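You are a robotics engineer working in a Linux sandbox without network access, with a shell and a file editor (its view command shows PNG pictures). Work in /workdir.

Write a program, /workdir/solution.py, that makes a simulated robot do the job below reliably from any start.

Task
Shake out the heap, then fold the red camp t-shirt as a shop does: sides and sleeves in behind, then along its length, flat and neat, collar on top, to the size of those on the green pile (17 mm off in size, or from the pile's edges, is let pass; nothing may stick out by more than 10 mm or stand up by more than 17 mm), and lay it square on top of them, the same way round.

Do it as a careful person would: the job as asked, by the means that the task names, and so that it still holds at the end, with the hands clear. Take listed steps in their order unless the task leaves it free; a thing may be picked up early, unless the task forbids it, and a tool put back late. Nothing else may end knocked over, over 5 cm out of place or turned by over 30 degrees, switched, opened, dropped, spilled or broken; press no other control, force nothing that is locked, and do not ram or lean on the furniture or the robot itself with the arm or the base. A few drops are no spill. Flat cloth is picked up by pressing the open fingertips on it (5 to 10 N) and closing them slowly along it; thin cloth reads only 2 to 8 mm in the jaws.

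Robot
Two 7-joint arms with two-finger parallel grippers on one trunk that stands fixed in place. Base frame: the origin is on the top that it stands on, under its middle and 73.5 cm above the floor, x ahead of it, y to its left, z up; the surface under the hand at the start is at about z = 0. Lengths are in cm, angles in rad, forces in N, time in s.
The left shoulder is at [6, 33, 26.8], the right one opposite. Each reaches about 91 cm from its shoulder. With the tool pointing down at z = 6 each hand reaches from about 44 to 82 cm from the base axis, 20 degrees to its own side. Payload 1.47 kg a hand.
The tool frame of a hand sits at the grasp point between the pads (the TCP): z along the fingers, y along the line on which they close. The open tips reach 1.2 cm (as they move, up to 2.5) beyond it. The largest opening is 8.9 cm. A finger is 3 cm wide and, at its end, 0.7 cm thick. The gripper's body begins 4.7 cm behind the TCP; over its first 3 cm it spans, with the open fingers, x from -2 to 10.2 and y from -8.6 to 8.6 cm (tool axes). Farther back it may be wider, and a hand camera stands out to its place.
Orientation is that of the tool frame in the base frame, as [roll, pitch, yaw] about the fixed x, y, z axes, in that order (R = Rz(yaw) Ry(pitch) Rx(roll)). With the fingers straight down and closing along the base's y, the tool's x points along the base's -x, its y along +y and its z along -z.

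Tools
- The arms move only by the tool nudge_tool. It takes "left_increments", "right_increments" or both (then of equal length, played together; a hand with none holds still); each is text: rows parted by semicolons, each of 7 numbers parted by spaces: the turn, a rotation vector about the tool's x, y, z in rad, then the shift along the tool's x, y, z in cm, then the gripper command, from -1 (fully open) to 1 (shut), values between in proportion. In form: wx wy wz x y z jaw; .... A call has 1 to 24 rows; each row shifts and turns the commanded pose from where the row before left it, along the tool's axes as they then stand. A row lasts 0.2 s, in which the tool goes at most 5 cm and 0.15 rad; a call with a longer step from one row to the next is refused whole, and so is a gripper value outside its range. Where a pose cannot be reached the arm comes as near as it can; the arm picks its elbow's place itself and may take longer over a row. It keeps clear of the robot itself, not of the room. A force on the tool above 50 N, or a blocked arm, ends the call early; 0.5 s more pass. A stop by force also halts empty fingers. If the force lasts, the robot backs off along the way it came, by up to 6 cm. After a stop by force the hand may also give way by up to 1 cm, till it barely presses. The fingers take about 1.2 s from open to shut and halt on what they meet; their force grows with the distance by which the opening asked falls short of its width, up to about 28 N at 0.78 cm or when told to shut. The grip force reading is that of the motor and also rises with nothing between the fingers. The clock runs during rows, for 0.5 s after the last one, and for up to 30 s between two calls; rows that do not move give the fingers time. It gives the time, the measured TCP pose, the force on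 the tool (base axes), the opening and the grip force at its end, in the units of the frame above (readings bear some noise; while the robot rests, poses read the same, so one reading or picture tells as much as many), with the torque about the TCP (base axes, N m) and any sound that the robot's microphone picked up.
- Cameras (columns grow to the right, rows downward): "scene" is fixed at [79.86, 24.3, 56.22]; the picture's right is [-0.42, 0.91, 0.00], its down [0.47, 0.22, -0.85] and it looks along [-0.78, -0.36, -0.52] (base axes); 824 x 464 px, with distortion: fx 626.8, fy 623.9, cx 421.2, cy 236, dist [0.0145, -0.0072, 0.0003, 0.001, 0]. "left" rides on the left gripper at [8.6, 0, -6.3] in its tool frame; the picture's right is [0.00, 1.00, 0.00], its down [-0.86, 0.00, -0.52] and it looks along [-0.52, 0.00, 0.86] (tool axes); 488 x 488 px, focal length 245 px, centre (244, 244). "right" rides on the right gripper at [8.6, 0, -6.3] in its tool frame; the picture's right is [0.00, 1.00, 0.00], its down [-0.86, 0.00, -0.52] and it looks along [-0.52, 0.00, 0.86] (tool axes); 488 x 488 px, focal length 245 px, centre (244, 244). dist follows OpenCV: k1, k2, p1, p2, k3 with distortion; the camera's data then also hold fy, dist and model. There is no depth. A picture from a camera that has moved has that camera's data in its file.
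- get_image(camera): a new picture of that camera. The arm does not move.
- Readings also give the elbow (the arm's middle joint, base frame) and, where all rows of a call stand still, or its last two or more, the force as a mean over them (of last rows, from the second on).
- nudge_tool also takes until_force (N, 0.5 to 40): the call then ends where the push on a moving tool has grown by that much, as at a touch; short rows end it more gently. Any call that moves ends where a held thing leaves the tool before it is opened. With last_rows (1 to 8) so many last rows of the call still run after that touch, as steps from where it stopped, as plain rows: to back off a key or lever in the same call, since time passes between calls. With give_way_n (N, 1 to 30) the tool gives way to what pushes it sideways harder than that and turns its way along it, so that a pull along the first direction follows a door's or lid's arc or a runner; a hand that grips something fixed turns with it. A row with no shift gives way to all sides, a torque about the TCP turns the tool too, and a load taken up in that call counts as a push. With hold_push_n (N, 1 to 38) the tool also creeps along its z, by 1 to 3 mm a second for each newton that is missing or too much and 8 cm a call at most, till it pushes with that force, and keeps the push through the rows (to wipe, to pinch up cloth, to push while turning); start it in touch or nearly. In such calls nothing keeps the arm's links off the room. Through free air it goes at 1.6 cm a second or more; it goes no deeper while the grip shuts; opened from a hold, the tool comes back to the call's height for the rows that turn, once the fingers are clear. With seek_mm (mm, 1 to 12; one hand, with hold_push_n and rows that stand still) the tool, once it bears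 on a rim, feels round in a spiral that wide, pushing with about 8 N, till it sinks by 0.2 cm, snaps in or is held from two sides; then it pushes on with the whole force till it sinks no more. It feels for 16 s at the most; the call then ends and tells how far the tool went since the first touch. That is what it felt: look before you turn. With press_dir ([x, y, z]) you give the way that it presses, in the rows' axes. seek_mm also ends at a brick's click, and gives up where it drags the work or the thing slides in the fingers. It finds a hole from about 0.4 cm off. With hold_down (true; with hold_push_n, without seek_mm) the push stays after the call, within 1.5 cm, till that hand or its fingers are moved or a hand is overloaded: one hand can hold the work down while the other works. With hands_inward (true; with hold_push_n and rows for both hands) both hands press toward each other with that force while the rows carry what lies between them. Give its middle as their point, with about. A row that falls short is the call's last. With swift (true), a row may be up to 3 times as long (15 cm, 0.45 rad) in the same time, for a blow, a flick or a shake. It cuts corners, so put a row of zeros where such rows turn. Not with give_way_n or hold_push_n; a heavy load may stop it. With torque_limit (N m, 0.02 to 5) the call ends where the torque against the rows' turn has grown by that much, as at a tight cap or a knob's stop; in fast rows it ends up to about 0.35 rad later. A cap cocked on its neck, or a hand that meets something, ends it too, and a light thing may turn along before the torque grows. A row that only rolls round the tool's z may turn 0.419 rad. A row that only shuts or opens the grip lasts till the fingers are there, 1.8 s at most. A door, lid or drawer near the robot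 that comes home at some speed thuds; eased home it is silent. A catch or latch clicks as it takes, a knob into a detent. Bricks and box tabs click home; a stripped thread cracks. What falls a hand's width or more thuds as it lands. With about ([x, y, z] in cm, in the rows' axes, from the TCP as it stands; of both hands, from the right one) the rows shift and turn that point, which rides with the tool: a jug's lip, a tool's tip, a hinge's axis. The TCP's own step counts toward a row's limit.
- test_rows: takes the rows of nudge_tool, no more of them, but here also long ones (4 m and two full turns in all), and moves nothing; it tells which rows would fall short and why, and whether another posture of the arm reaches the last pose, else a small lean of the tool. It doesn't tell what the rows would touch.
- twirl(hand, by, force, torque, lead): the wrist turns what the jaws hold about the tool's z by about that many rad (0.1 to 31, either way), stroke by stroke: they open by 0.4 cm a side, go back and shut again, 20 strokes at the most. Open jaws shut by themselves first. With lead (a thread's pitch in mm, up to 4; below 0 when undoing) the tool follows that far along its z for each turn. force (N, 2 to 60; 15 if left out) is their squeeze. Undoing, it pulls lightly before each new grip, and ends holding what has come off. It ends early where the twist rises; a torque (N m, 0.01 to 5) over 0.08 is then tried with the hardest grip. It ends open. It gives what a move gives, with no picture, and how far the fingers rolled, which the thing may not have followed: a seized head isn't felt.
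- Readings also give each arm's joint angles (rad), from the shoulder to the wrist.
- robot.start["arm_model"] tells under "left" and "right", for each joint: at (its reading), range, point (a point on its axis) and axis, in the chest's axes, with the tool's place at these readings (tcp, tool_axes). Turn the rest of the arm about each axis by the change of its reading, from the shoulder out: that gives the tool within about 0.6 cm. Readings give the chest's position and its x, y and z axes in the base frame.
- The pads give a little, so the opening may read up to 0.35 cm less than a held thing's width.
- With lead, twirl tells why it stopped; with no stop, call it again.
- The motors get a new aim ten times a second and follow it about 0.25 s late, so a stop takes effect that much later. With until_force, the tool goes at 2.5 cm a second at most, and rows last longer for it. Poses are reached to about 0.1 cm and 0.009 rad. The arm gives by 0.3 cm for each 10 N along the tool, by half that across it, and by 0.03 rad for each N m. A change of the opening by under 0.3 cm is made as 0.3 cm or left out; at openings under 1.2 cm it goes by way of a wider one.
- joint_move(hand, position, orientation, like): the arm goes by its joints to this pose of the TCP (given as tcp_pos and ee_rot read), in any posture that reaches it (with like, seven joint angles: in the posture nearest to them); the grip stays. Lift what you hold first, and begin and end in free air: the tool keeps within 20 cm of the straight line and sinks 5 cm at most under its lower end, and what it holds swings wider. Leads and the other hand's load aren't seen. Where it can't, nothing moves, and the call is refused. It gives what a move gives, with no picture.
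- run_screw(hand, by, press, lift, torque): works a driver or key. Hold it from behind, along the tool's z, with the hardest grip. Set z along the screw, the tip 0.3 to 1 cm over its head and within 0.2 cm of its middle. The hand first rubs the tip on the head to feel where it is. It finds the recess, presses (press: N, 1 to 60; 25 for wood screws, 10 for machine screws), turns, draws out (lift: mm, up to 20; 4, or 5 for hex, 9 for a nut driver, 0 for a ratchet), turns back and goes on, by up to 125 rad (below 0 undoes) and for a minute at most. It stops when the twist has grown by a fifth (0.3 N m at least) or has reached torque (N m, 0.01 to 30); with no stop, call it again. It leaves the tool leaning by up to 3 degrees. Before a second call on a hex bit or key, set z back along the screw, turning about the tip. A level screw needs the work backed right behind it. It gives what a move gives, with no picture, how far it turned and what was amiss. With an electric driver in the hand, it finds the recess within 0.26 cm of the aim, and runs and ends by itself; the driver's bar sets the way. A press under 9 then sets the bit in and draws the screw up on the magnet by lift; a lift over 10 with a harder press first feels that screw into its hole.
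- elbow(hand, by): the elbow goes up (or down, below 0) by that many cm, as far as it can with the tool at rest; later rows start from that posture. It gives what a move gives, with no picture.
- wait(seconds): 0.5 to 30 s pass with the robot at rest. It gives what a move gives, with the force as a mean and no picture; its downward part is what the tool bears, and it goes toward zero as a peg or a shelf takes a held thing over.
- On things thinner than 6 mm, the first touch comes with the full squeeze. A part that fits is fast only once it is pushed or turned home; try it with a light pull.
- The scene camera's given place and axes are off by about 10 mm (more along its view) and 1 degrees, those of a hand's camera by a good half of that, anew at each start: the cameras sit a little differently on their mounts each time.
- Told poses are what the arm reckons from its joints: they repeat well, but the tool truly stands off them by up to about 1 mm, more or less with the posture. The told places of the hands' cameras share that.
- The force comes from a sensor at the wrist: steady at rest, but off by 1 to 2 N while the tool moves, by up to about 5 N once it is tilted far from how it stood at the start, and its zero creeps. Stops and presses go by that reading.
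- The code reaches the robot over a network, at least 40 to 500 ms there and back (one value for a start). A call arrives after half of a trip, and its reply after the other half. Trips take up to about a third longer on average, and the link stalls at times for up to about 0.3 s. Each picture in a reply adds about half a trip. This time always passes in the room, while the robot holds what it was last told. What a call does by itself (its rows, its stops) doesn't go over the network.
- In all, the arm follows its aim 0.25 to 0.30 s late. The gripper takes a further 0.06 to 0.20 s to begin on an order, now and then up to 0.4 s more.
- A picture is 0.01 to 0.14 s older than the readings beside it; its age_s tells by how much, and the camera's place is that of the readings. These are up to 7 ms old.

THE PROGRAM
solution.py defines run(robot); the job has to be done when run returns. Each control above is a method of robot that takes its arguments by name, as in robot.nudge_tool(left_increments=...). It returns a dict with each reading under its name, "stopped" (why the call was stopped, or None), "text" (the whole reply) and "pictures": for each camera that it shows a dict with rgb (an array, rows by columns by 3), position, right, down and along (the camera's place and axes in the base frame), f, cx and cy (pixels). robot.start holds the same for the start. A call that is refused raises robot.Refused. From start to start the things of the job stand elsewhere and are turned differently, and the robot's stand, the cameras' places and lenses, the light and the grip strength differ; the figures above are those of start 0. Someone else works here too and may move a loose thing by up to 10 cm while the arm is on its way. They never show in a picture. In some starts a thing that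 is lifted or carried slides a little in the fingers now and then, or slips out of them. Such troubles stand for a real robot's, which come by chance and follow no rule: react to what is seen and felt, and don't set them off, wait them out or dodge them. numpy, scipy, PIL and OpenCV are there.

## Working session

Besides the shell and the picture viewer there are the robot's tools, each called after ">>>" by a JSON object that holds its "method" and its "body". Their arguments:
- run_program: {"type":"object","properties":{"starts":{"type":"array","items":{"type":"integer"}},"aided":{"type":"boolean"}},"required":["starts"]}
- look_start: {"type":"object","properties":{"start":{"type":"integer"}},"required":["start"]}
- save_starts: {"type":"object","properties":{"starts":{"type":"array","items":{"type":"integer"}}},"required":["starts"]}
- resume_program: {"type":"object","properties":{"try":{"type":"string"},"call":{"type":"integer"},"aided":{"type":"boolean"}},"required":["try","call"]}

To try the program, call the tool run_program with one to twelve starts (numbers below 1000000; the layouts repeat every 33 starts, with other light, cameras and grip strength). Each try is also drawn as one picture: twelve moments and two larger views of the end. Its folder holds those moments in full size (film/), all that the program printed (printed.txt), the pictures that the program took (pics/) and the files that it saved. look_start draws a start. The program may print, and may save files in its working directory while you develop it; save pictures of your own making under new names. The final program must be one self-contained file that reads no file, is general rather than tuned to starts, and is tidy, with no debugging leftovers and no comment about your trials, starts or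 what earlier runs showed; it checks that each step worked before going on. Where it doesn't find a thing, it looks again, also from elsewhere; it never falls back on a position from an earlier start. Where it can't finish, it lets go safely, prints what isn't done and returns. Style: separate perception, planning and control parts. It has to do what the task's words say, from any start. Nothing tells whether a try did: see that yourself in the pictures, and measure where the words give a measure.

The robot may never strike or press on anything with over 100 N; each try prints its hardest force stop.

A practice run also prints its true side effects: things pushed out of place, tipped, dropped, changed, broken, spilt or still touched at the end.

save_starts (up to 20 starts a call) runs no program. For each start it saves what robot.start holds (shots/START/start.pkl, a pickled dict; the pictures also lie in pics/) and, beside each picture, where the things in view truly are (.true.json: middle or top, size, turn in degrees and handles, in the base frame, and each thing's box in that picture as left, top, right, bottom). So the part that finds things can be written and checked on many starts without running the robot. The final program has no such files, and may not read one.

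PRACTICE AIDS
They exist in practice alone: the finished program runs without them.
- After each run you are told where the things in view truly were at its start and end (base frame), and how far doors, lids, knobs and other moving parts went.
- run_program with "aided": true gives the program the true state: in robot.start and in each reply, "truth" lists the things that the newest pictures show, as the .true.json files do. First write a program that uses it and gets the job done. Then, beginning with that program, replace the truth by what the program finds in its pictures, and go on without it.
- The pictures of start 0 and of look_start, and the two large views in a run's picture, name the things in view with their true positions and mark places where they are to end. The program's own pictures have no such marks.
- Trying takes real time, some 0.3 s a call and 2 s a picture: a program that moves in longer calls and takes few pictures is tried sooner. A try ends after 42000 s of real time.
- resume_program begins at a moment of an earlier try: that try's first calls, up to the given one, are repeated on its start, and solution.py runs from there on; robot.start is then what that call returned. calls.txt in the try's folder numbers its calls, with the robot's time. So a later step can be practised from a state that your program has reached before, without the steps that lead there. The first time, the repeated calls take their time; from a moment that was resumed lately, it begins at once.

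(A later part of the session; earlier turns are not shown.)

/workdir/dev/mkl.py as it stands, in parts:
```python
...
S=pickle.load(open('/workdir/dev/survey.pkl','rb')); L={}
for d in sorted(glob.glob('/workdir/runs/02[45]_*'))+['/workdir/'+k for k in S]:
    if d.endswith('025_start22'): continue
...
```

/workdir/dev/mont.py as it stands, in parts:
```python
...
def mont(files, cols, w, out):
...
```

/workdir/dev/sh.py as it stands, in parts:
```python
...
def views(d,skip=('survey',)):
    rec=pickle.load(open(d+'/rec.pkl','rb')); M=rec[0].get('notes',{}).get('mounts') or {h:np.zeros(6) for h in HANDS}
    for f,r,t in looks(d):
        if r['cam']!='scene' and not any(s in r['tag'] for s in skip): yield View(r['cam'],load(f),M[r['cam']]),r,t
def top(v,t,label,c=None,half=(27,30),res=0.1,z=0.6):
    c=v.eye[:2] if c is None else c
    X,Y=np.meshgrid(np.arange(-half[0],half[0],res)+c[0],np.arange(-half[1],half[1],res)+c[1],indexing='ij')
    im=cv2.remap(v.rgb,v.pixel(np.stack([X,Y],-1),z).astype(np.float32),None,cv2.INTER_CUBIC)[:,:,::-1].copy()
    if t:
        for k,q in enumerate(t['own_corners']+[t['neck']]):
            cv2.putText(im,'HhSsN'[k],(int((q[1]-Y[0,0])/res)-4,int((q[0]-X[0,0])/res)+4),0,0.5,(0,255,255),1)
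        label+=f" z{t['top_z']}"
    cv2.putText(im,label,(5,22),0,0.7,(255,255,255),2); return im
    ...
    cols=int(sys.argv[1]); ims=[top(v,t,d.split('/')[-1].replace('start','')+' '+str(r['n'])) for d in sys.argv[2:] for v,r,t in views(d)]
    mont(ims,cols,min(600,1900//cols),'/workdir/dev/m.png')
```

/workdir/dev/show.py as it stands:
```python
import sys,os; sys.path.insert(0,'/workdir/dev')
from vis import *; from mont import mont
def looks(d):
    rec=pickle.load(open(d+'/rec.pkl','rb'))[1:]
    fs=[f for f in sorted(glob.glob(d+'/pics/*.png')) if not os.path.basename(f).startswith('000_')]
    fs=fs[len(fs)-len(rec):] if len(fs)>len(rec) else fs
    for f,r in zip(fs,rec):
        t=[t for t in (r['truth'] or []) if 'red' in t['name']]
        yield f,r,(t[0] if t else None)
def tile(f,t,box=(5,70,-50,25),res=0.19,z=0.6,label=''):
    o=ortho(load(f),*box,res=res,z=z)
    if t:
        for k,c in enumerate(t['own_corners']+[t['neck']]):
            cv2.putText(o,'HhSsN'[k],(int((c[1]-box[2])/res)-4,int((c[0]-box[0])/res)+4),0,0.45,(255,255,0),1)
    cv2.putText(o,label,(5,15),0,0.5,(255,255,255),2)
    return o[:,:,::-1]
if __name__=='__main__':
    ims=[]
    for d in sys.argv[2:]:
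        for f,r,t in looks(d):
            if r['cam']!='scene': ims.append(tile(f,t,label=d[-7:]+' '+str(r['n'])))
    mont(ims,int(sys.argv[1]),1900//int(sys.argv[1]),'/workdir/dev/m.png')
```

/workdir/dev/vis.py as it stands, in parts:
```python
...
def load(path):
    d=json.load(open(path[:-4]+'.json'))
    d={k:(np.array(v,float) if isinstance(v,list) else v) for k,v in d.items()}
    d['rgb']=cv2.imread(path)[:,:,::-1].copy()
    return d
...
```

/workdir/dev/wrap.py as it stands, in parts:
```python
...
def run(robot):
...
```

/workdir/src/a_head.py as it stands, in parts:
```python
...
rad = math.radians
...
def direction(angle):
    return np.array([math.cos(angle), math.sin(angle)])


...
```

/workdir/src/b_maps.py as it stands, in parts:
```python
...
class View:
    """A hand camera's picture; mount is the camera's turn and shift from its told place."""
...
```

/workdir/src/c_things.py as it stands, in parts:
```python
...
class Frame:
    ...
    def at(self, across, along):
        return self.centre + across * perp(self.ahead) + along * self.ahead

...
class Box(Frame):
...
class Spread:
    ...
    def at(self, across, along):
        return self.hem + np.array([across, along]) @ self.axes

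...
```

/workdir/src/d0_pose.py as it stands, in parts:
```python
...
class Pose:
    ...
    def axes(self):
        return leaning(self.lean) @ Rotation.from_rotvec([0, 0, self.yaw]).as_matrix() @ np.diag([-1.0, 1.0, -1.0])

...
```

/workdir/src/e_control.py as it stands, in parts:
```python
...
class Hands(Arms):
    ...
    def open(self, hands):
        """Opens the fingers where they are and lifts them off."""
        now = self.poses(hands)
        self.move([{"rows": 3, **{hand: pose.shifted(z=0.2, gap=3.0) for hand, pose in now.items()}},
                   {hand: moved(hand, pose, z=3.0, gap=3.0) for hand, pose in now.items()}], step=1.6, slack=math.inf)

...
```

>>> {"method": "run_program", "body": {"starts": [8,6,1,0,3,14,20,29,4,18,25,9], "aided": true}}

```text
start 8: the program ran to its end; ended at 391 s after 133 calls; force stops 0; side effects: none; picture: runs/028_start8/film.png
truly, at the start (base frame, cm): red camp t-shirt middle [41.7, -7.1, 2.9], its own corners (two of the hem, then the upper outer ends) [[36.8, -3.9, 0.1], [43.1, -4.9, 0.1], [50.1, -4.5, 0.2], [34.6, -9.6, 0.1]], the middle of its top edge [47.5, -8.3, 1.7], 20% lying open; folded green t-shirt middle [51.6, 40.8, 4.0], turned 76.0 degrees
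truly, at the end (base frame, cm): red camp t-shirt middle [35.4, -7.2, 0.6], its own corners (two of the hem, then the upper outer ends) [[41.8, -2.7, 0.2], [24.4, 17.9, 1.0], [55.3, 4.7, 0.5], [24.5, -24.8, 2.0]], the middle of its top edge [46.6, -19.7, 0.2], 65% lying open; folded green t-shirt middle [51.6, 40.8, 4.0], turned 76.0 degrees; folded green t-shirt middle [51.7, 40.6, 1.9], turned 73.0 degrees; shirt board middle [51.8, 40.4, 0.5], turned 74.0 degrees; berry press leaflet middle [47.6, 38.0, -19.2], turned 90.0 degrees

start 6: the program ran to its end; ended at 355 s after 133 calls; force stops 0; side effects: none; picture: runs/028_start6/film.png
truly, at the start (base frame, cm): red camp t-shirt middle [53.3, -2.2, 2.9], its own corners (two of the hem, then the upper outer ends) [[47.8, -0.4, 0.1], [54.1, 0.2, 0.1], [60.8, 2.4, 0.2], [47.1, -6.5, 0.1]], the middle of its top edge [59.2, -1.8, 1.7], 20% lying open; folded green t-shirt middle [50.2, 41.6, 4.0], turned 104.0 degrees; folded green t-shirt middle [50.3, 40.6, 1.9], turned 101.0 degrees; shirt board middle [50.5, 41.3, 0.5], turned 102.0 degrees
truly, at the end (base frame, cm): red camp t-shirt middle [35.5, -6.9, 0.8], its own corners (two of the hem, then the upper outer ends) [[50.5, 4.3, 0.2], [25.5, 19.0, 1.2], [48.6, -3.3, 0.1], [41.7, -27.5, 0.6]], the middle of its top edge [34.8, -23.4, 0.2], 55% lying open; folded green t-shirt middle [50.2, 41.6, 4.0], turned 104.0 degrees; folded green t-shirt middle [50.3, 40.6, 1.9], turned 101.0 degrees; shirt board middle [50.5, 41.3, 0.5], turned 102.0 degrees

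start 1: the program ran to its end; ended at 344 s after 144 calls; force stops 0; side effects: camp tee is still touched; picture: runs/028_start1/film.png
truly, at the start (base frame, cm): red camp t-shirt middle [49.4, -4.7, 2.9], its own corners (two of the hem, then the upper outer ends) [[43.9, -2.6, 0.1], [50.2, -2.2, 0.1], [57.0, -0.2, 0.2], [43.0, -8.7, 0.1]], the middle of its top edge [55.3, -4.4, 1.7], 20% lying open; folded green t-shirt middle [51.8, 41.4, 4.0], turned 102.0 degrees; folded green t-shirt middle [51.9, 40.5, 1.9], turned 99.0 degrees; shirt board middle [52.2, 41.2, 0.5], turned 100.0 degrees
truly, at the end (base frame, cm): red camp t-shirt middle [35.6, -8.0, 0.6], its own corners (two of the hem, then the upper outer ends) [[24.2, -23.7, 1.5], [44.9, -12.5, 1.7], [24.1, 17.7, 0.6], [54.7, -20.0, 0.1]], the middle of its top edge [46.9, 5.0, 0.3], 61% lying open; separator bowl leaflet middle [27.1, -31.0, -19.2], turned 90.0 degrees; folded green t-shirt middle [51.8, 41.4, 4.0], turned 102.0 degrees; shirt board middle [52.2, 41.2, 0.5], turned 100.0 degrees; folded green t-shirt middle [51.9, 40.5, 1.9], turned 99.0 degrees; model cabin leaflet middle [47.6, -31.0, -19.2], turned 90.0 degrees

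start 0: the program ran to its end; ended at 353 s after 129 calls; force stops 0; side effects: none; picture: runs/028_start0/film.png
truly, at the start (base frame, cm): red camp t-shirt middle [34.5, -2.2, 2.9], its own corners (two of the hem, then the upper outer ends) [[28.7, -1.1, 0.1], [34.9, 0.4, 0.1], [41.2, 3.5, 0.2], [28.9, -7.2, 0.1]], the middle of its top edge [40.3, -0.9, 1.7], 20% lying open; folded green t-shirt middle [35.6, 44.2, 4.0], turned 118.0 degrees; folded green t-shirt middle [36.0, 44.4, 1.9], turned 115.0 degrees; shirt board middle [36.0, 44.1, 0.5], turned 117.0 degrees
truly, at the end (base frame, cm): red camp t-shirt middle [28.4, -27.0, 0.6], its own corners (two of the hem, then the upper outer ends) [[18.1, -51.8, 4.1], [34.7, -32.4, 0.1], [19.5, -1.0, 1.1], [46.2, -39.1, 1.6]], the middle of its top edge [40.1, -14.2, 0.2], 67% lying open

start 3: the program ran to its end; ended at 374 s after 129 calls; force stops 0; side effects: none; picture: runs/028_start3/film.png
truly, at the start (base frame, cm): red camp t-shirt middle [34.3, -10.0, 2.9], its own corners (two of the hem, then the upper outer ends) [[29.0, -7.4, 0.1], [35.4, -7.6, 0.1], [42.3, -6.3, 0.2], [27.5, -13.4, 0.1]], the middle of its top edge [40.2, -10.4, 1.7], 20% lying open; folded green t-shirt middle [40.4, 24.5, 4.0], turned 116.0 degrees; folded green t-shirt middle [40.7, 24.6, 1.9], turned 113.0 degrees; shirt board middle [40.8, 24.4, 0.5], turned 115.0 degrees
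truly, at the end (base frame, cm): red camp t-shirt middle [38.6, -29.6, 2.4], its own corners (two of the hem, then the upper outer ends) [[31.8, -26.2, 1.3], [36.7, -33.8, 5.2], [46.7, -28.0, 0.1], [31.2, -20.8, 0.1]], the middle of its top edge [42.1, -24.3, 0.2], 19% lying open; folded green t-shirt middle [39.4, 26.7, 4.0], turned 122.0 degrees; folded green t-shirt middle [39.9, 26.9, 1.9], turned 120.0 degrees; shirt board middle [40.2, 26.2, 0.5], turned 118.0 degrees

start 14: the program ran to its end; ended at 366 s after 153 calls; force stops 0; side effects: none; picture: runs/028_start14/film.png
truly, at the start (base frame, cm): red camp t-shirt middle [37.1, 2.9, 2.9], its own corners (two of the hem, then the upper outer ends) [[31.3, 3.6, 0.1], [37.4, 5.5, 0.1], [43.5, 9.0, 0.1], [31.9, -2.5, 0.1]], the middle of its top edge [42.8, 4.5, 1.7], 21% lying open; folded green t-shirt middle [24.9, 25.0, 4.0], turned 148.0 degrees; folded green t-shirt middle [25.6, 24.4, 1.9], turned 145.0 degrees; shirt board middle [25.3, 25.1, 0.5], turned 147.0 degrees
truly, at the end (base frame, cm): red camp t-shirt middle [37.8, -39.2, 1.4], its own corners (two of the hem, then the upper outer ends) [[37.2, -63.6, 1.1], [40.7, -55.7, 2.6], [39.0, -25.2, 0.1], [40.0, -39.3, 0.1]], the middle of its top edge [32.3, -26.3, 0.4], 39% lying open; folded green t-shirt middle [24.9, 25.0, 4.0], turned 148.0 degrees; folded green t-shirt middle [25.6, 24.4, 1.9], turned 145.0 degrees; shirt board middle [25.3, 25.1, 0.5], turned 147.0 degrees

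start 20: the program ran to its end; ended at 293 s after 129 calls; force stops 0; side effects: none; picture: runs/028_start20/film.png
truly, at the start (base frame, cm): red camp t-shirt middle [21.1, -5.6, 2.9], its own corners (two of the hem, then the upper outer ends) [[16.8, -1.6, 0.1], [22.8, -3.6, 0.1], [29.9, -4.3, 0.2], [13.7, -6.9, 0.1]], the middle of its top edge [26.7, -7.6, 1.7], 20% lying open; folded green t-shirt middle [29.0, 30.0, 4.0], turned 95.0 degrees; folded green t-shirt middle [28.9, 29.4, 1.9], turned 92.0 degrees; shirt board middle [29.3, 29.7, 0.5], turned 94.0 degrees
truly, at the end (base frame, cm): red camp t-shirt middle [30.8, 29.3, 6.5], its own corners (two of the hem, then the upper outer ends) [[24.6, 24.7, 5.4], [25.1, 35.0, 5.4], [26.1, 32.7, 5.6], [28.8, 23.3, 6.7]], the middle of its top edge [20.1, 25.9, 5.2], 29% lying open; folded green t-shirt middle [29.0, 30.0, 4.0], turned 95.0 degrees; folded green t-shirt middle [28.9, 29.4, 1.9], turned 92.0 degrees; shirt board middle [29.3, 29.7, 0.5], turned 94.0 degrees

start 29: the program ran to its end; ended at 349 s after 137 calls; force stops 0; side effects: none; picture: runs/028_start29/film.png
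truly, at the start (base frame, cm): red camp t-shirt middle [50.3, 5.6, 2.9], its own corners (two of the hem, then the upper outer ends) [[44.6, 7.2, 0.1], [51.0, 8.1, 0.1], [57.6, 10.5, 0.2], [44.2, 1.1, 0.1]], the middle of its top edge [56.1, 6.2, 1.7], 20% lying open; folded green t-shirt middle [52.7, 46.8, 4.0], turned 78.0 degrees; folded green t-shirt middle [52.9, 46.8, 1.9], turned 75.0 degrees; shirt board middle [52.9, 46.5, 0.5], turned 77.0 degrees
truly, at the end (base frame, cm): red camp t-shirt middle [38.0, -3.7, 0.4], its own corners (two of the hem, then the upper outer ends) [[52.8, 20.3, 0.6], [56.7, -6.2, 0.2], [33.7, -17.8, 0.1], [21.7, 13.6, 1.5]], the middle of its top edge [21.7, -12.0, 1.4], 87% lying open; folded green t-shirt middle [52.7, 46.8, 4.0], turned 78.0 degrees; folded green t-shirt middle [52.9, 46.8, 1.9], turned 75.0 degrees; shirt board middle [52.9, 46.5, 0.5], turned 77.0 degrees

start 4: the program ran to its end; ended at 342 s after 203 calls; force stops 0; side effects: none; picture: runs/028_start4/film.png
truly, at the start (base frame, cm): red camp t-shirt middle [22.4, -2.4, 2.9], its own corners (two of the hem, then the upper outer ends) [[22.7, 3.5, 0.1], [25.0, -2.5, 0.1], [28.9, -8.3, 0.2], [16.6, 2.5, 0.1]], the middle of its top edge [24.4, -7.9, 1.7], 21% lying open; folded green t-shirt middle [53.6, 28.0, 4.0], turned 67.0 degrees; folded green t-shirt middle [53.6, 27.6, 1.9], turned 64.0 degrees; shirt board middle [53.8, 27.6, 0.5], turned 66.0 degrees
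truly, at the end (base frame, cm): red camp t-shirt middle [22.3, 0.6, 0.8], its own corners (two of the hem, then the upper outer ends) [[28.7, -2.0, 1.2], [22.5, -24.2, 0.2], [44.7, -1.0, 1.1], [1.6, 14.7, 1.6]], the middle of its top edge [26.6, 16.7, 0.2], 65% lying open

start 18: the program ran to its end; ended at 344 s after 136 calls; force stops 0; side effects: none; picture: runs/028_start18/film.png
truly, at the start (base frame, cm): red camp t-shirt middle [22.6, -14.3, 2.9], its own corners (two of the hem, then the upper outer ends) [[19.0, -9.7, 0.1], [24.6, -12.7, 0.1], [31.4, -14.6, 0.2], [15.0, -14.4, 0.1]], the middle of its top edge [27.7, -17.3, 1.7], 21% lying open; folded green t-shirt middle [29.4, 25.9, 4.0], turned 105.0 degrees; folded green t-shirt middle [29.5, 25.0, 1.9], turned 102.0 degrees; shirt board middle [29.8, 25.7, 0.5], turned 104.0 degrees
truly, at the end (base frame, cm): red camp t-shirt middle [30.4, -6.8, 0.3], its own corners (two of the hem, then the upper outer ends) [[5.0, -16.9, 1.4], [13.0, 13.4, 1.5], [46.3, 14.0, 1.0], [33.7, -32.2, 0.1]], the middle of its top edge [49.2, -11.7, -0.3], 99% lying open; folded green t-shirt middle [29.4, 25.9, 4.0], turned 105.0 degrees; folded green t-shirt middle [29.5, 25.0, 1.9], turned 102.0 degrees; shirt board middle [29.8, 25.7, 0.5], turned 104.0 degrees

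start 25: the program ran to its end; ended at 353 s after 128 calls; force stops 0; side effects: camp tee is still touched; picture: runs/028_start25/film.png
truly, at the start (base frame, cm): red camp t-shirt middle [27.2, -12.3, 2.9], its own corners (two of the hem, then the upper outer ends) [[23.3, -8.0, 0.1], [29.1, -10.6, 0.1], [36.0, -12.0, 0.2], [19.7, -12.9, 0.1]], the middle of its top edge [32.5, -14.9, 1.7], 20% lying open; folded green t-shirt middle [28.3, 20.3, 4.0], turned 77.0 degrees; folded green t-shirt middle [28.5, 20.2, 1.9], turned 74.0 degrees; shirt board middle [28.5, 20.0, 0.5], turned 76.0 degrees
truly, at the end (base frame, cm): red camp t-shirt middle [20.1, -35.2, 0.8], its own corners (two of the hem, then the upper outer ends) [[13.5, -7.9, 1.1], [33.2, -27.7, 1.2], [17.6, -53.1, 2.2], [36.7, -29.3, 0.2]], the middle of its top edge [22.3, -51.1, 0.2], 52% lying open; folded green t-shirt middle [28.5, 20.2, 1.9], turned 74.0 degrees; folded green t-shirt middle [28.3, 20.3, 4.0], turned 77.0 degrees; shirt board middle [28.5, 20.0, 0.5], turned 76.0 degrees

start 9: the program ran to its end; ended at 362 s after 134 calls; force stops 0; side effects: none; picture: runs/028_start9/film.png
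truly, at the start (base frame, cm): red camp t-shirt middle [44.3, -8.7, 2.9], its own corners (two of the hem, then the upper outer ends) [[39.0, -6.2, 0.1], [45.4, -6.3, 0.1], [52.3, -5.0, 0.2], [37.6, -12.1, 0.1]], the middle of its top edge [50.2, -9.0, 1.7], 20% lying open; folded green t-shirt middle [44.1, 29.9, 4.0], turned 106.0 degrees; folded green t-shirt middle [44.3, 29.1, 1.9], turned 103.0 degrees; shirt board middle [44.5, 29.7, 0.5], turned 105.0 degrees
truly, at the end (base frame, cm): red camp t-shirt middle [42.6, -5.6, 0.5], its own corners (two of the hem, then the upper outer ends) [[68.4, 0.8, 0.4], [57.8, -27.0, 2.1], [24.0, -23.4, 1.0], [37.9, 9.0, 0.7]], the middle of its top edge [24.1, 2.6, 0.2], 89% lying open; folded green t-shirt middle [44.1, 29.9, 4.0], turned 106.0 degrees; folded green t-shirt middle [44.3, 29.1, 1.9], turned 103.0 degrees; shirt board middle [44.5, 29.7, 0.5], turned 105.0 degrees
```

```bash
cd /workdir; for d in runs/028_*; do echo "== $d"; awk '/t=/{match($0,/t=[0-9.]+ real=[0-9]+/); t=substr($0,RSTART,RLENGTH)} /^##/{print "  ",t,$0}' $d/log.txt | cut -c1-170; done
```

```text
== runs/028_start0
   t=162.2 real=1594 ## laid out: 0.99 of the outline is in place
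   t=204.9 real=1869 ## the first side: 2.2 cm off
   t=204.9 real=1869 ## Starting again: the first side is not neat enough
   t=280.6 real=2758 ## Starting again: the shirt would come to lie on its back
   t=352.9 real=3458 ## CAP
== runs/028_start1
   t=177.4 real=1746 ## laid out: 1.00 of the outline is in place
   t=198.8 real=1875 ## the first side: 1.4 cm off
   t=217.3 real=1994 ## the width: 1.7 cm off
   t=217.3 real=1994 ## the width: 1.7 cm off
   t=243.2 real=2211 ## the size: 2.9 cm off
   t=243.2 real=2211 ## Starting again: the size is not neat enough
   t=344.2 real=3335 ## CAP
== runs/028_start14
   t=187.2 real=1917 ## laid out: 1.00 of the outline is in place
   t=207.9 real=2050 ## the first side: 0.8 cm off
   t=228.7 real=2175 ## the width: 1.2 cm off
   t=228.7 real=2175 ## the width: 1.0 cm off
   t=255.7 real=2416 ## the size: 1.5 cm off
   t=276.8 real=2765 ## Starting again: stopped in row 5 (left hand): the arm was blocked (arm near the robot's body); the commanded pose is now the measured one
   t=357.1 real=3519 ## Starting again: the left hand did not reach its place
   t=365.9 real=3546 ## CAP
== runs/028_start18
   t=91.7 real=760 ## Starting again: the arms do not reach
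   t=195.1 real=1761 ## Starting again: the shirt would come to lie on its back
   t=331.9 real=3290 ## laid out: 0.97 of the outline is in place
   t=343.9 real=3362 ## CAP
== runs/028_start20
   t=159.0 real=1608 ## laid out: 0.99 of the outline is in place
   t=197.6 real=1874 ## the first side: 1.3 cm off
   t=217.9 real=2021 ## the width: 0.8 cm off
   t=236.1 real=2140 ## the width: 0.9 cm off
   t=263.5 real=2385 ## the size: 1.6 cm off
   t=291.1 real=2733 ## the size: 1.0 cm off
   t=291.1 real=2733 ## the place on the pile: 1.5 cm off
   t=293.1 real=2735 ## The red shirt lies folded on the green pile.
== runs/028_start25
   t=102.7 real=850 ## Starting again: the arms do not reach
   t=214.1 real=1949 ## Starting again: the shirt would come to lie on its back
   t=287.6 real=2868 ## Starting again: the shirt would come to lie on its back
   t=352.7 real=3555 ## CAP
== runs/028_start29
   t=193.4 real=1940 ## Starting again: the shirt lies on its back
   t=288.2 real=2965 ## Starting again: the shirt slipped out of the fingers
   t=344.3 real=3107 ## Starting again: the fingers do not get hold of the cloth
   t=349.2 real=3110 ## CAP
== runs/028_start3
   t=228.9 real=2105 ## laid out: 1.00 of the outline is in place
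   t=293.6 real=2501 ## Starting again: the shirt lies on its back
   t=353.4 real=3083 ## Starting again: the hands do not hold the shirt by its corners
   t=374.1 real=3265 ## CAP
== runs/028_start4
   t=134.2 real=1460 ## Starting again: the shirt would come to lie on its back
   t=156.7 real=1617 ## Starting again: stopped in row 11 (right hand): the arm was blocked (hand on the other arm); the commanded pose is now the measured one
   t=282.5 real=2942 ## Starting again: the shirt would come to lie on its back
   t=289.4 real=2951 ## Starting again: the arms do not reach
   t=296.1 real=2960 ## Starting again: the arms do not reach
   t=302.8 real=2969 ## Starting again: the arms do not reach
   t=309.7 real=2980 ## Starting again: the arms do not reach
   t=317.2 real=2990 ## Starting again: the arms do not reach
   t=325.5 real=3001 ## Starting again: the arms do not reach
   t=332.3 real=3011 ## Starting again: the arms do not reach
   t=339.0 real=3021 ## Starting again: the arms do not reach
   t=341.9 real=3026 ## CAP
== runs/028_start6
   t=151.7 real=1618 ## Starting again: the shirt lies on its back
   t=240.0 real=2816 ## Starting again: the hands do not hold the shirt by its corners
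   t=354.7 real=3756 ## CAP
== runs/028_start8
   t=134.7 real=1416 ## Starting again: the shirt would come to lie on its back
   t=271.6 real=2931 ## Starting again: the hands do not hold the shirt by its corners
   t=390.8 real=3834 ## CAP
== runs/028_start9
   t=109.6 real=1313 ## Starting again: the hands do not hold the shirt by its corners
   t=264.7 real=2989 ## Starting again: the shirt lies on its back
   t=362.3 real=3660 ## CAP
```

```bash
cd /workdir && cat > dev/sv.py <<'E'
from sh import *
"calibrated top views of runs: sv.py COLS WIDTH run[:first[:last]] ..."
cols=int(sys.argv[1]); ims=[]
for a in sys.argv[2:]:
    d,*rg=a.split(':'); d='/workdir/runs/'+d.replace('_','_start'); lo,hi=([int(x) for x in rg]+[0,9999][len(rg):])
    rec=pickle.load(open(d+'/rec.pkl','rb')); M=rec[0].get('notes',{}).get('mounts'); L=list(looks(d))
    for i,(f,r,t) in enumerate(L):
        lab=d.split('start')[-1]+' #'+str(r['n'])
        if 'survey' in r['tag'] or not lo<=r['n']<=hi: continue
        if i+1<len(L) and L[i+1][1]['n']<=r['n']+2 and L[i+1][1]['tag']==r['tag'] and r['cam']!='scene' and t and L[i+1][2] and L[i+1][2]['own_corners']==t['own_corners'] and not os.environ.get('ALL'): continue
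        if r['cam']=='scene':
            im=cv2.imread(f); im=cv2.resize(im,(600,338)); im=np.pad(im,((0,202),(0,0),(0,0))); cv2.putText(im,lab,(5,22),0,0.7,(255,255,255),2); ims.append(im); continue
        v=View(r['cam'],load(f),M[r['cam']])
        if v.axes[2,2]>-0.6 or v.eye[2]<35:
            im=np.pad(cv2.resize(cv2.imread(f),(540,540)),((0,0),(0,60),(0,0))); cv2.putText(im,lab,(5,22),0,0.7,(255,255,255),2); ims.append(im); continue
        if 'pile' in r['tag']: continue
        im=top(v,t,lab) if v.eye[2]>48.5 else top(v,t,lab,half=(16.2,18),res=0.06,z=6.6 if t and t['top_z']>6.5 else 1.8)
        g=[q for q in r['truth'] or [] if 'green' in q['name'] and q['centre'][2]>3]
        if g and v.eye[2]<48.5:
            B=Box(np.array(g[0]['centre'][:2]),direction(rad(g[0]['yaw']+90)),18.9,22.9)
            Q=np.array([B.at(a*9.45,b*11.45) for a,b in((1,1),(1,-1),(-1,-1),(-1,1))])
            cv2.polylines(im,[((Q-v.eye[:2]+[16.2,18])[:,::-1]/0.06).round().astype(np.int32)],True,(255,255,0),1)
        ims.append(im)
mont(ims,cols,min(600,1900//cols),'/workdir/dev/m.png')
E
python3 dev/sv.py 7 028_0 028_1 028_20
```

```text
(no output)
```

View /workdir/dev/m.png

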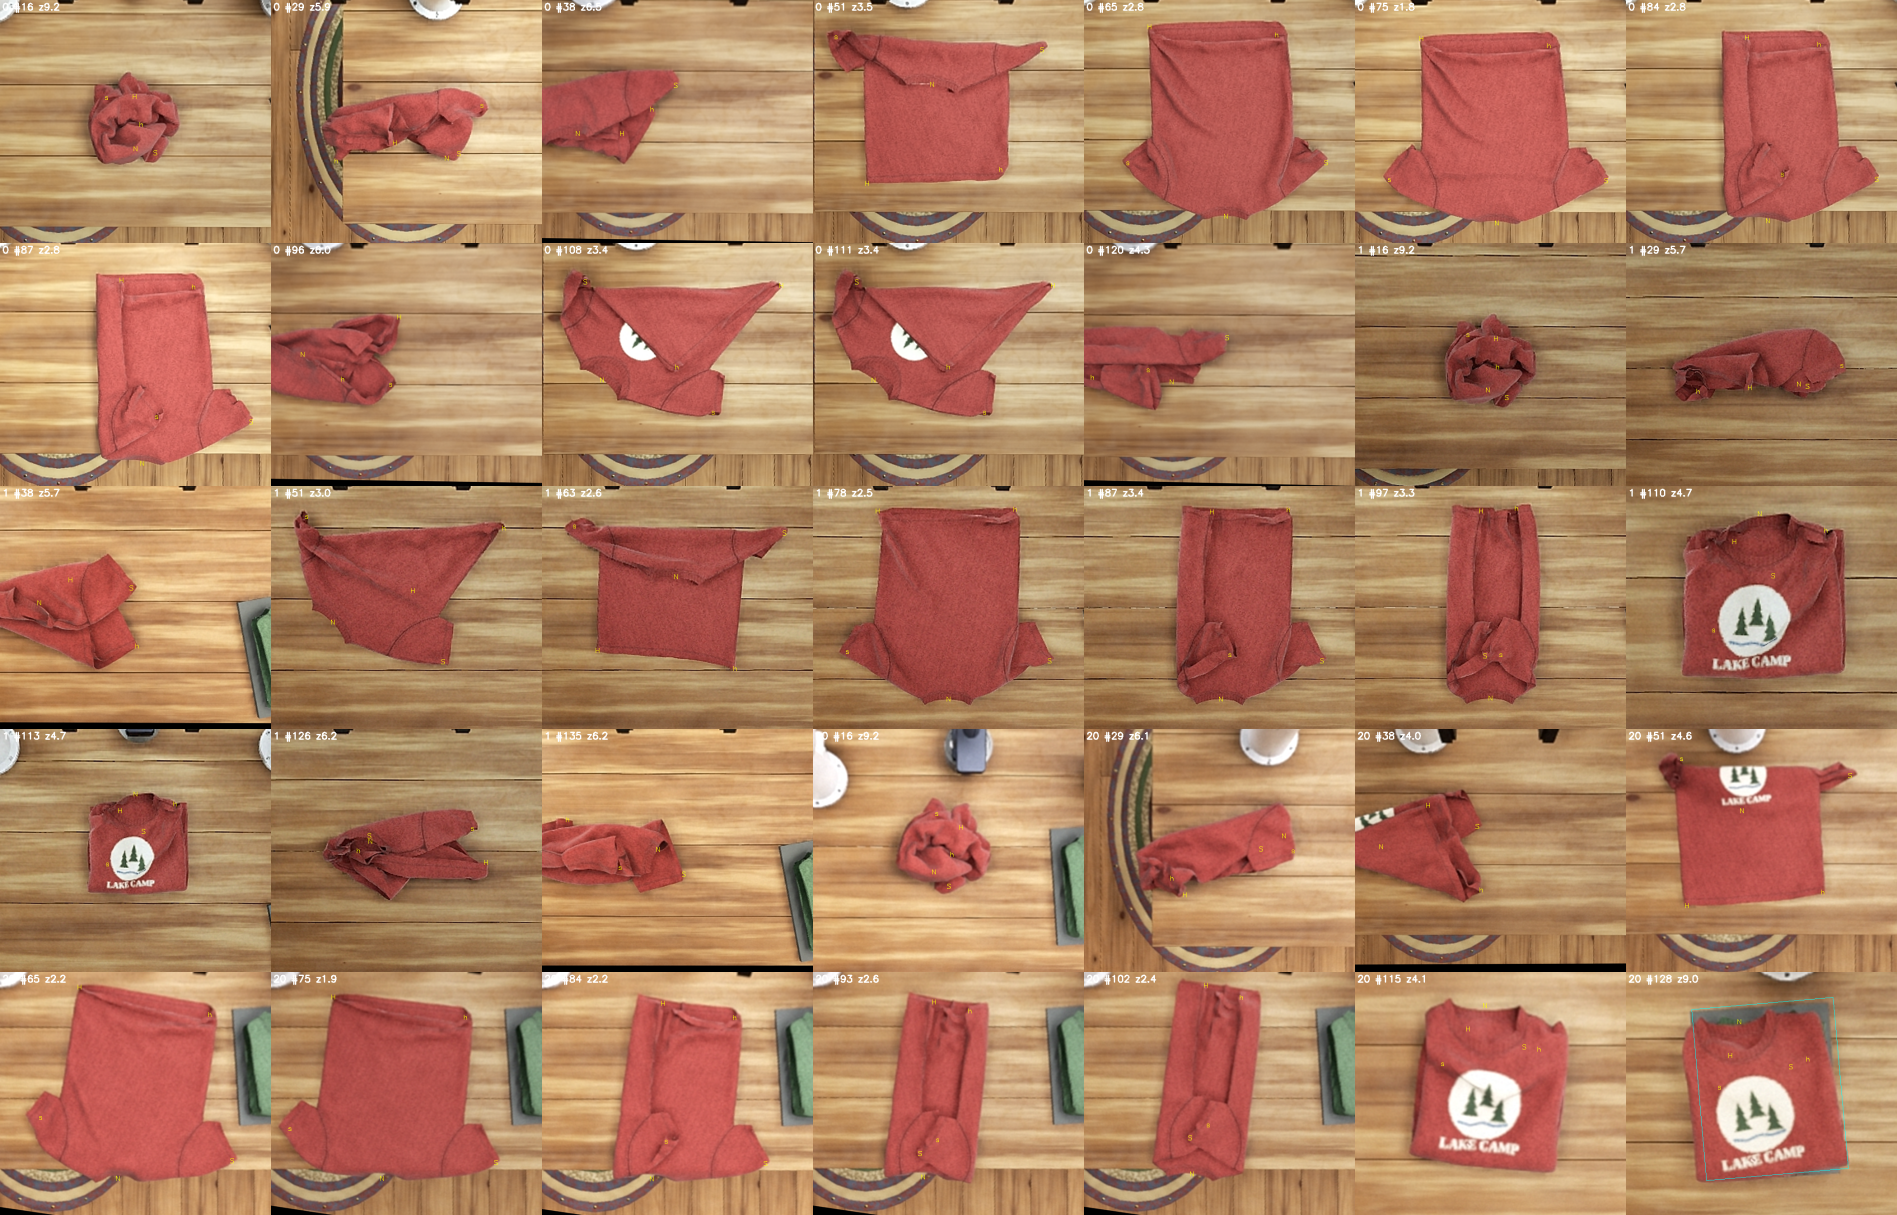

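```bash
cd /workdir && python3 dev/sv.py 9 028_8 028_6 028_9 028_29 028_3
```

```text
(no output)
```

View /workdir/dev/m.png

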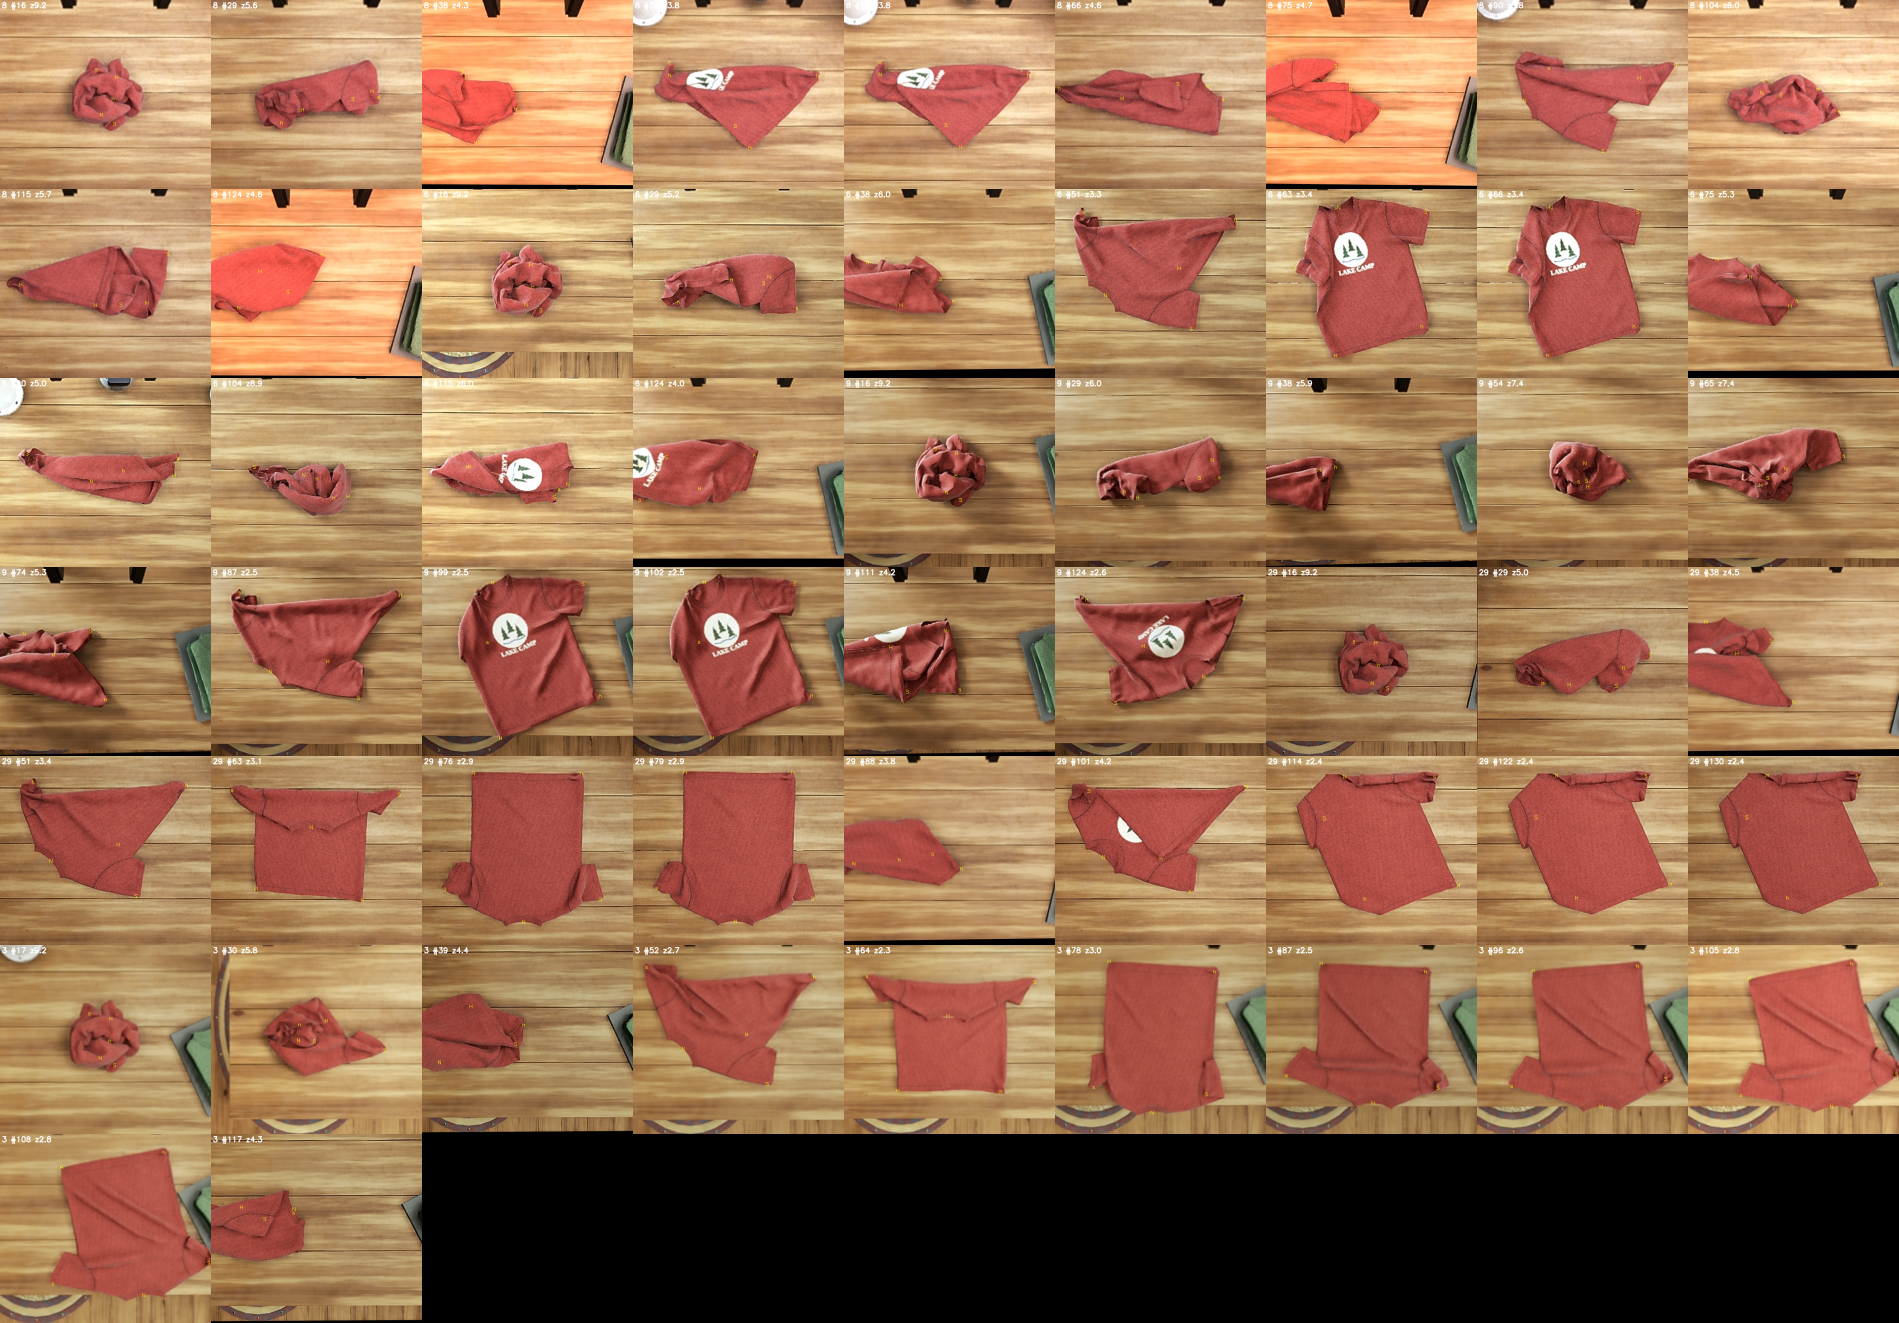

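```bash
cd /workdir && python3 dev/sv.py 9 028_14 028_18 028_25 028_4:0:112; grep -h "test" runs/028_start{4,18,25,14}/log.txt | grep '(' | cut -c1-260 | head -40
```

```text
[63] test first_reachable/can_reach r (row 5: the arm would meet the other arm; short by 23.2 cm and 0.419 rad; another posture of the arm reaches t
[122] test first_reachable/can_reach r (row 1: the arm would meet the other arm; short by 0.9 cm and 0.017 rad; another posture of the arm reaches th
[123] test first_reachable/can_reach r (row 1: the arm would meet the other arm; short by 0.8 cm and 0.035 rad; another posture of the arm reaches th
[124] test first_reachable/can_reach r (row 1: the arm would meet the other arm; short by 0.9 cm and 0.0 rad; another posture of the arm reaches the 
[133] test first_reachable/can_reach r (row 1: the arm would meet the other arm; short by 2.0 cm and 0.052 rad; another posture of the arm reaches th
[134] test first_reachable/can_reach r (row 1: the arm would meet the other arm; short by 2.0 cm and 0.017 rad; another posture of the arm reaches th
[135] test first_reachable/can_reach r (row 1: the arm would meet the other arm; short by 1.8 cm and 0.052 rad; another posture of the arm reaches th
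[144] test first_reachable/can_reach r (row 2: the arm would meet the other arm; short by 2.3 cm and 0.105 rad; another posture of the arm reaches th
[145] test first_reachable/can_reach r (row 1: the arm would meet the other arm; short by 2.4 cm and 0.017 rad; another posture of the arm reaches th
[146] test first_reachable/can_reach r (row 1: the arm would meet the other arm; short by 2.3 cm and 0.07 rad; another posture of the arm reaches the
[155] test first_reachable/can_reach r (row 2: the arm would meet the other arm; short by 2.5 cm and 0.122 rad; another posture of the arm reaches th
[156] test first_reachable/can_reach r (row 1: the arm would meet the other arm; short by 2.5 cm and 0.017 rad; another posture of the arm reaches th
[157] test first_reachable/can_reach r (row 1: the arm would meet the other arm; short by 2.4 cm and 0.07 rad; another posture of the arm reaches the
[166] test first_reachable/can_reach r (row 2: the arm would meet the other arm; short by 2.5 cm and 0.122 rad; another posture of the arm reaches th
[167] test first_reachable/can_reach r (row 1: the arm would meet the other arm; short by 2.5 cm and 0.017 rad; another posture of the arm reaches th
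[168] test first_reachable/can_reach r (row 1: the arm would meet the other arm; short by 2.4 cm and 0.07 rad; another posture of the arm reaches the
[177] test first_reachable/can_reach r (row 2: the arm would meet the other arm; short by 2.5 cm and 0.122 rad; another posture of the arm reaches th
[178] test first_reachable/can_reach r (row 1: the arm would meet the other arm; short by 2.5 cm and 0.017 rad; another posture of the arm reaches th
[179] test first_reachable/can_reach r (row 2: the arm would meet the other arm; short by 2.5 cm and 0.087 rad; another posture of the arm reaches th
[188] test first_reachable/can_reach r (row 2: the arm would meet the other arm; short by 2.3 cm and 0.122 rad; another posture of the arm reaches th
[189] test first_reachable/can_reach r (row 1: the arm would meet the other arm; short by 2.5 cm and 0.017 rad; another posture of the arm reaches th
[190] test first_reachable/can_reach r (row 2: the arm would meet the other arm; short by 2.4 cm and 0.07 rad; another posture of the arm reaches the
[199] test first_reachable/can_reach r (row 2: the arm would meet the other arm; short by 2.3 cm and 0.122 rad; another posture of the arm reaches th
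[200] test first_reachable/can_reach r (row 1: the arm would meet the other arm; short by 2.3 cm and 0.0 rad; another posture of the arm reaches the 
[201] test first_reachable/can_reach r (row 2: the arm would meet the other arm; short by 2.3 cm and 0.087 rad; another posture of the arm reaches th
[38] test first_reachable/can_reach l (row 1: the arm would meet the other arm; short by 19.1 cm and 0.995 rad; another posture of the arm reaches t
[39] test first_reachable/can_reach l (row 1: the arm would meet the other arm; short by 13.8 cm and 0.314 rad; another posture of the arm reaches t
[40] test first_reachable/can_reach l (row 1: the arm would meet the other arm; short by 7.2 cm and 0.593 rad; another posture of the arm reaches th
[38] test first_reachable/can_reach l (row 1: the arm would meet the other arm; short by 17.0 cm and 0.803 rad; another posture of the arm reaches t
[39] test first_reachable/can_reach l (row 1: the arm would meet the other arm; short by 13.0 cm and 0.244 rad; another posture of the arm reaches t
[40] test first_reachable/can_reach l (row 1: the arm would meet the other arm; short by 5.6 cm and 0.419 rad; another posture of the arm reaches th
[48] test first_reachable/can_reach r (row 2: the arm would meet the robot's body; short by 5.7 cm and 0.384 rad; another posture of the arm reaches
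[52] test first_reachable/can_reach r (row 3: the arm would meet the robot's body; short by 5.7 cm and 0.524 rad; another posture of the arm reaches
[53] test first_reachable/can_reach r (row 3: the arm would meet the robot's body; short by 5.7 cm and 0.524 rad; another posture of the arm reaches
```

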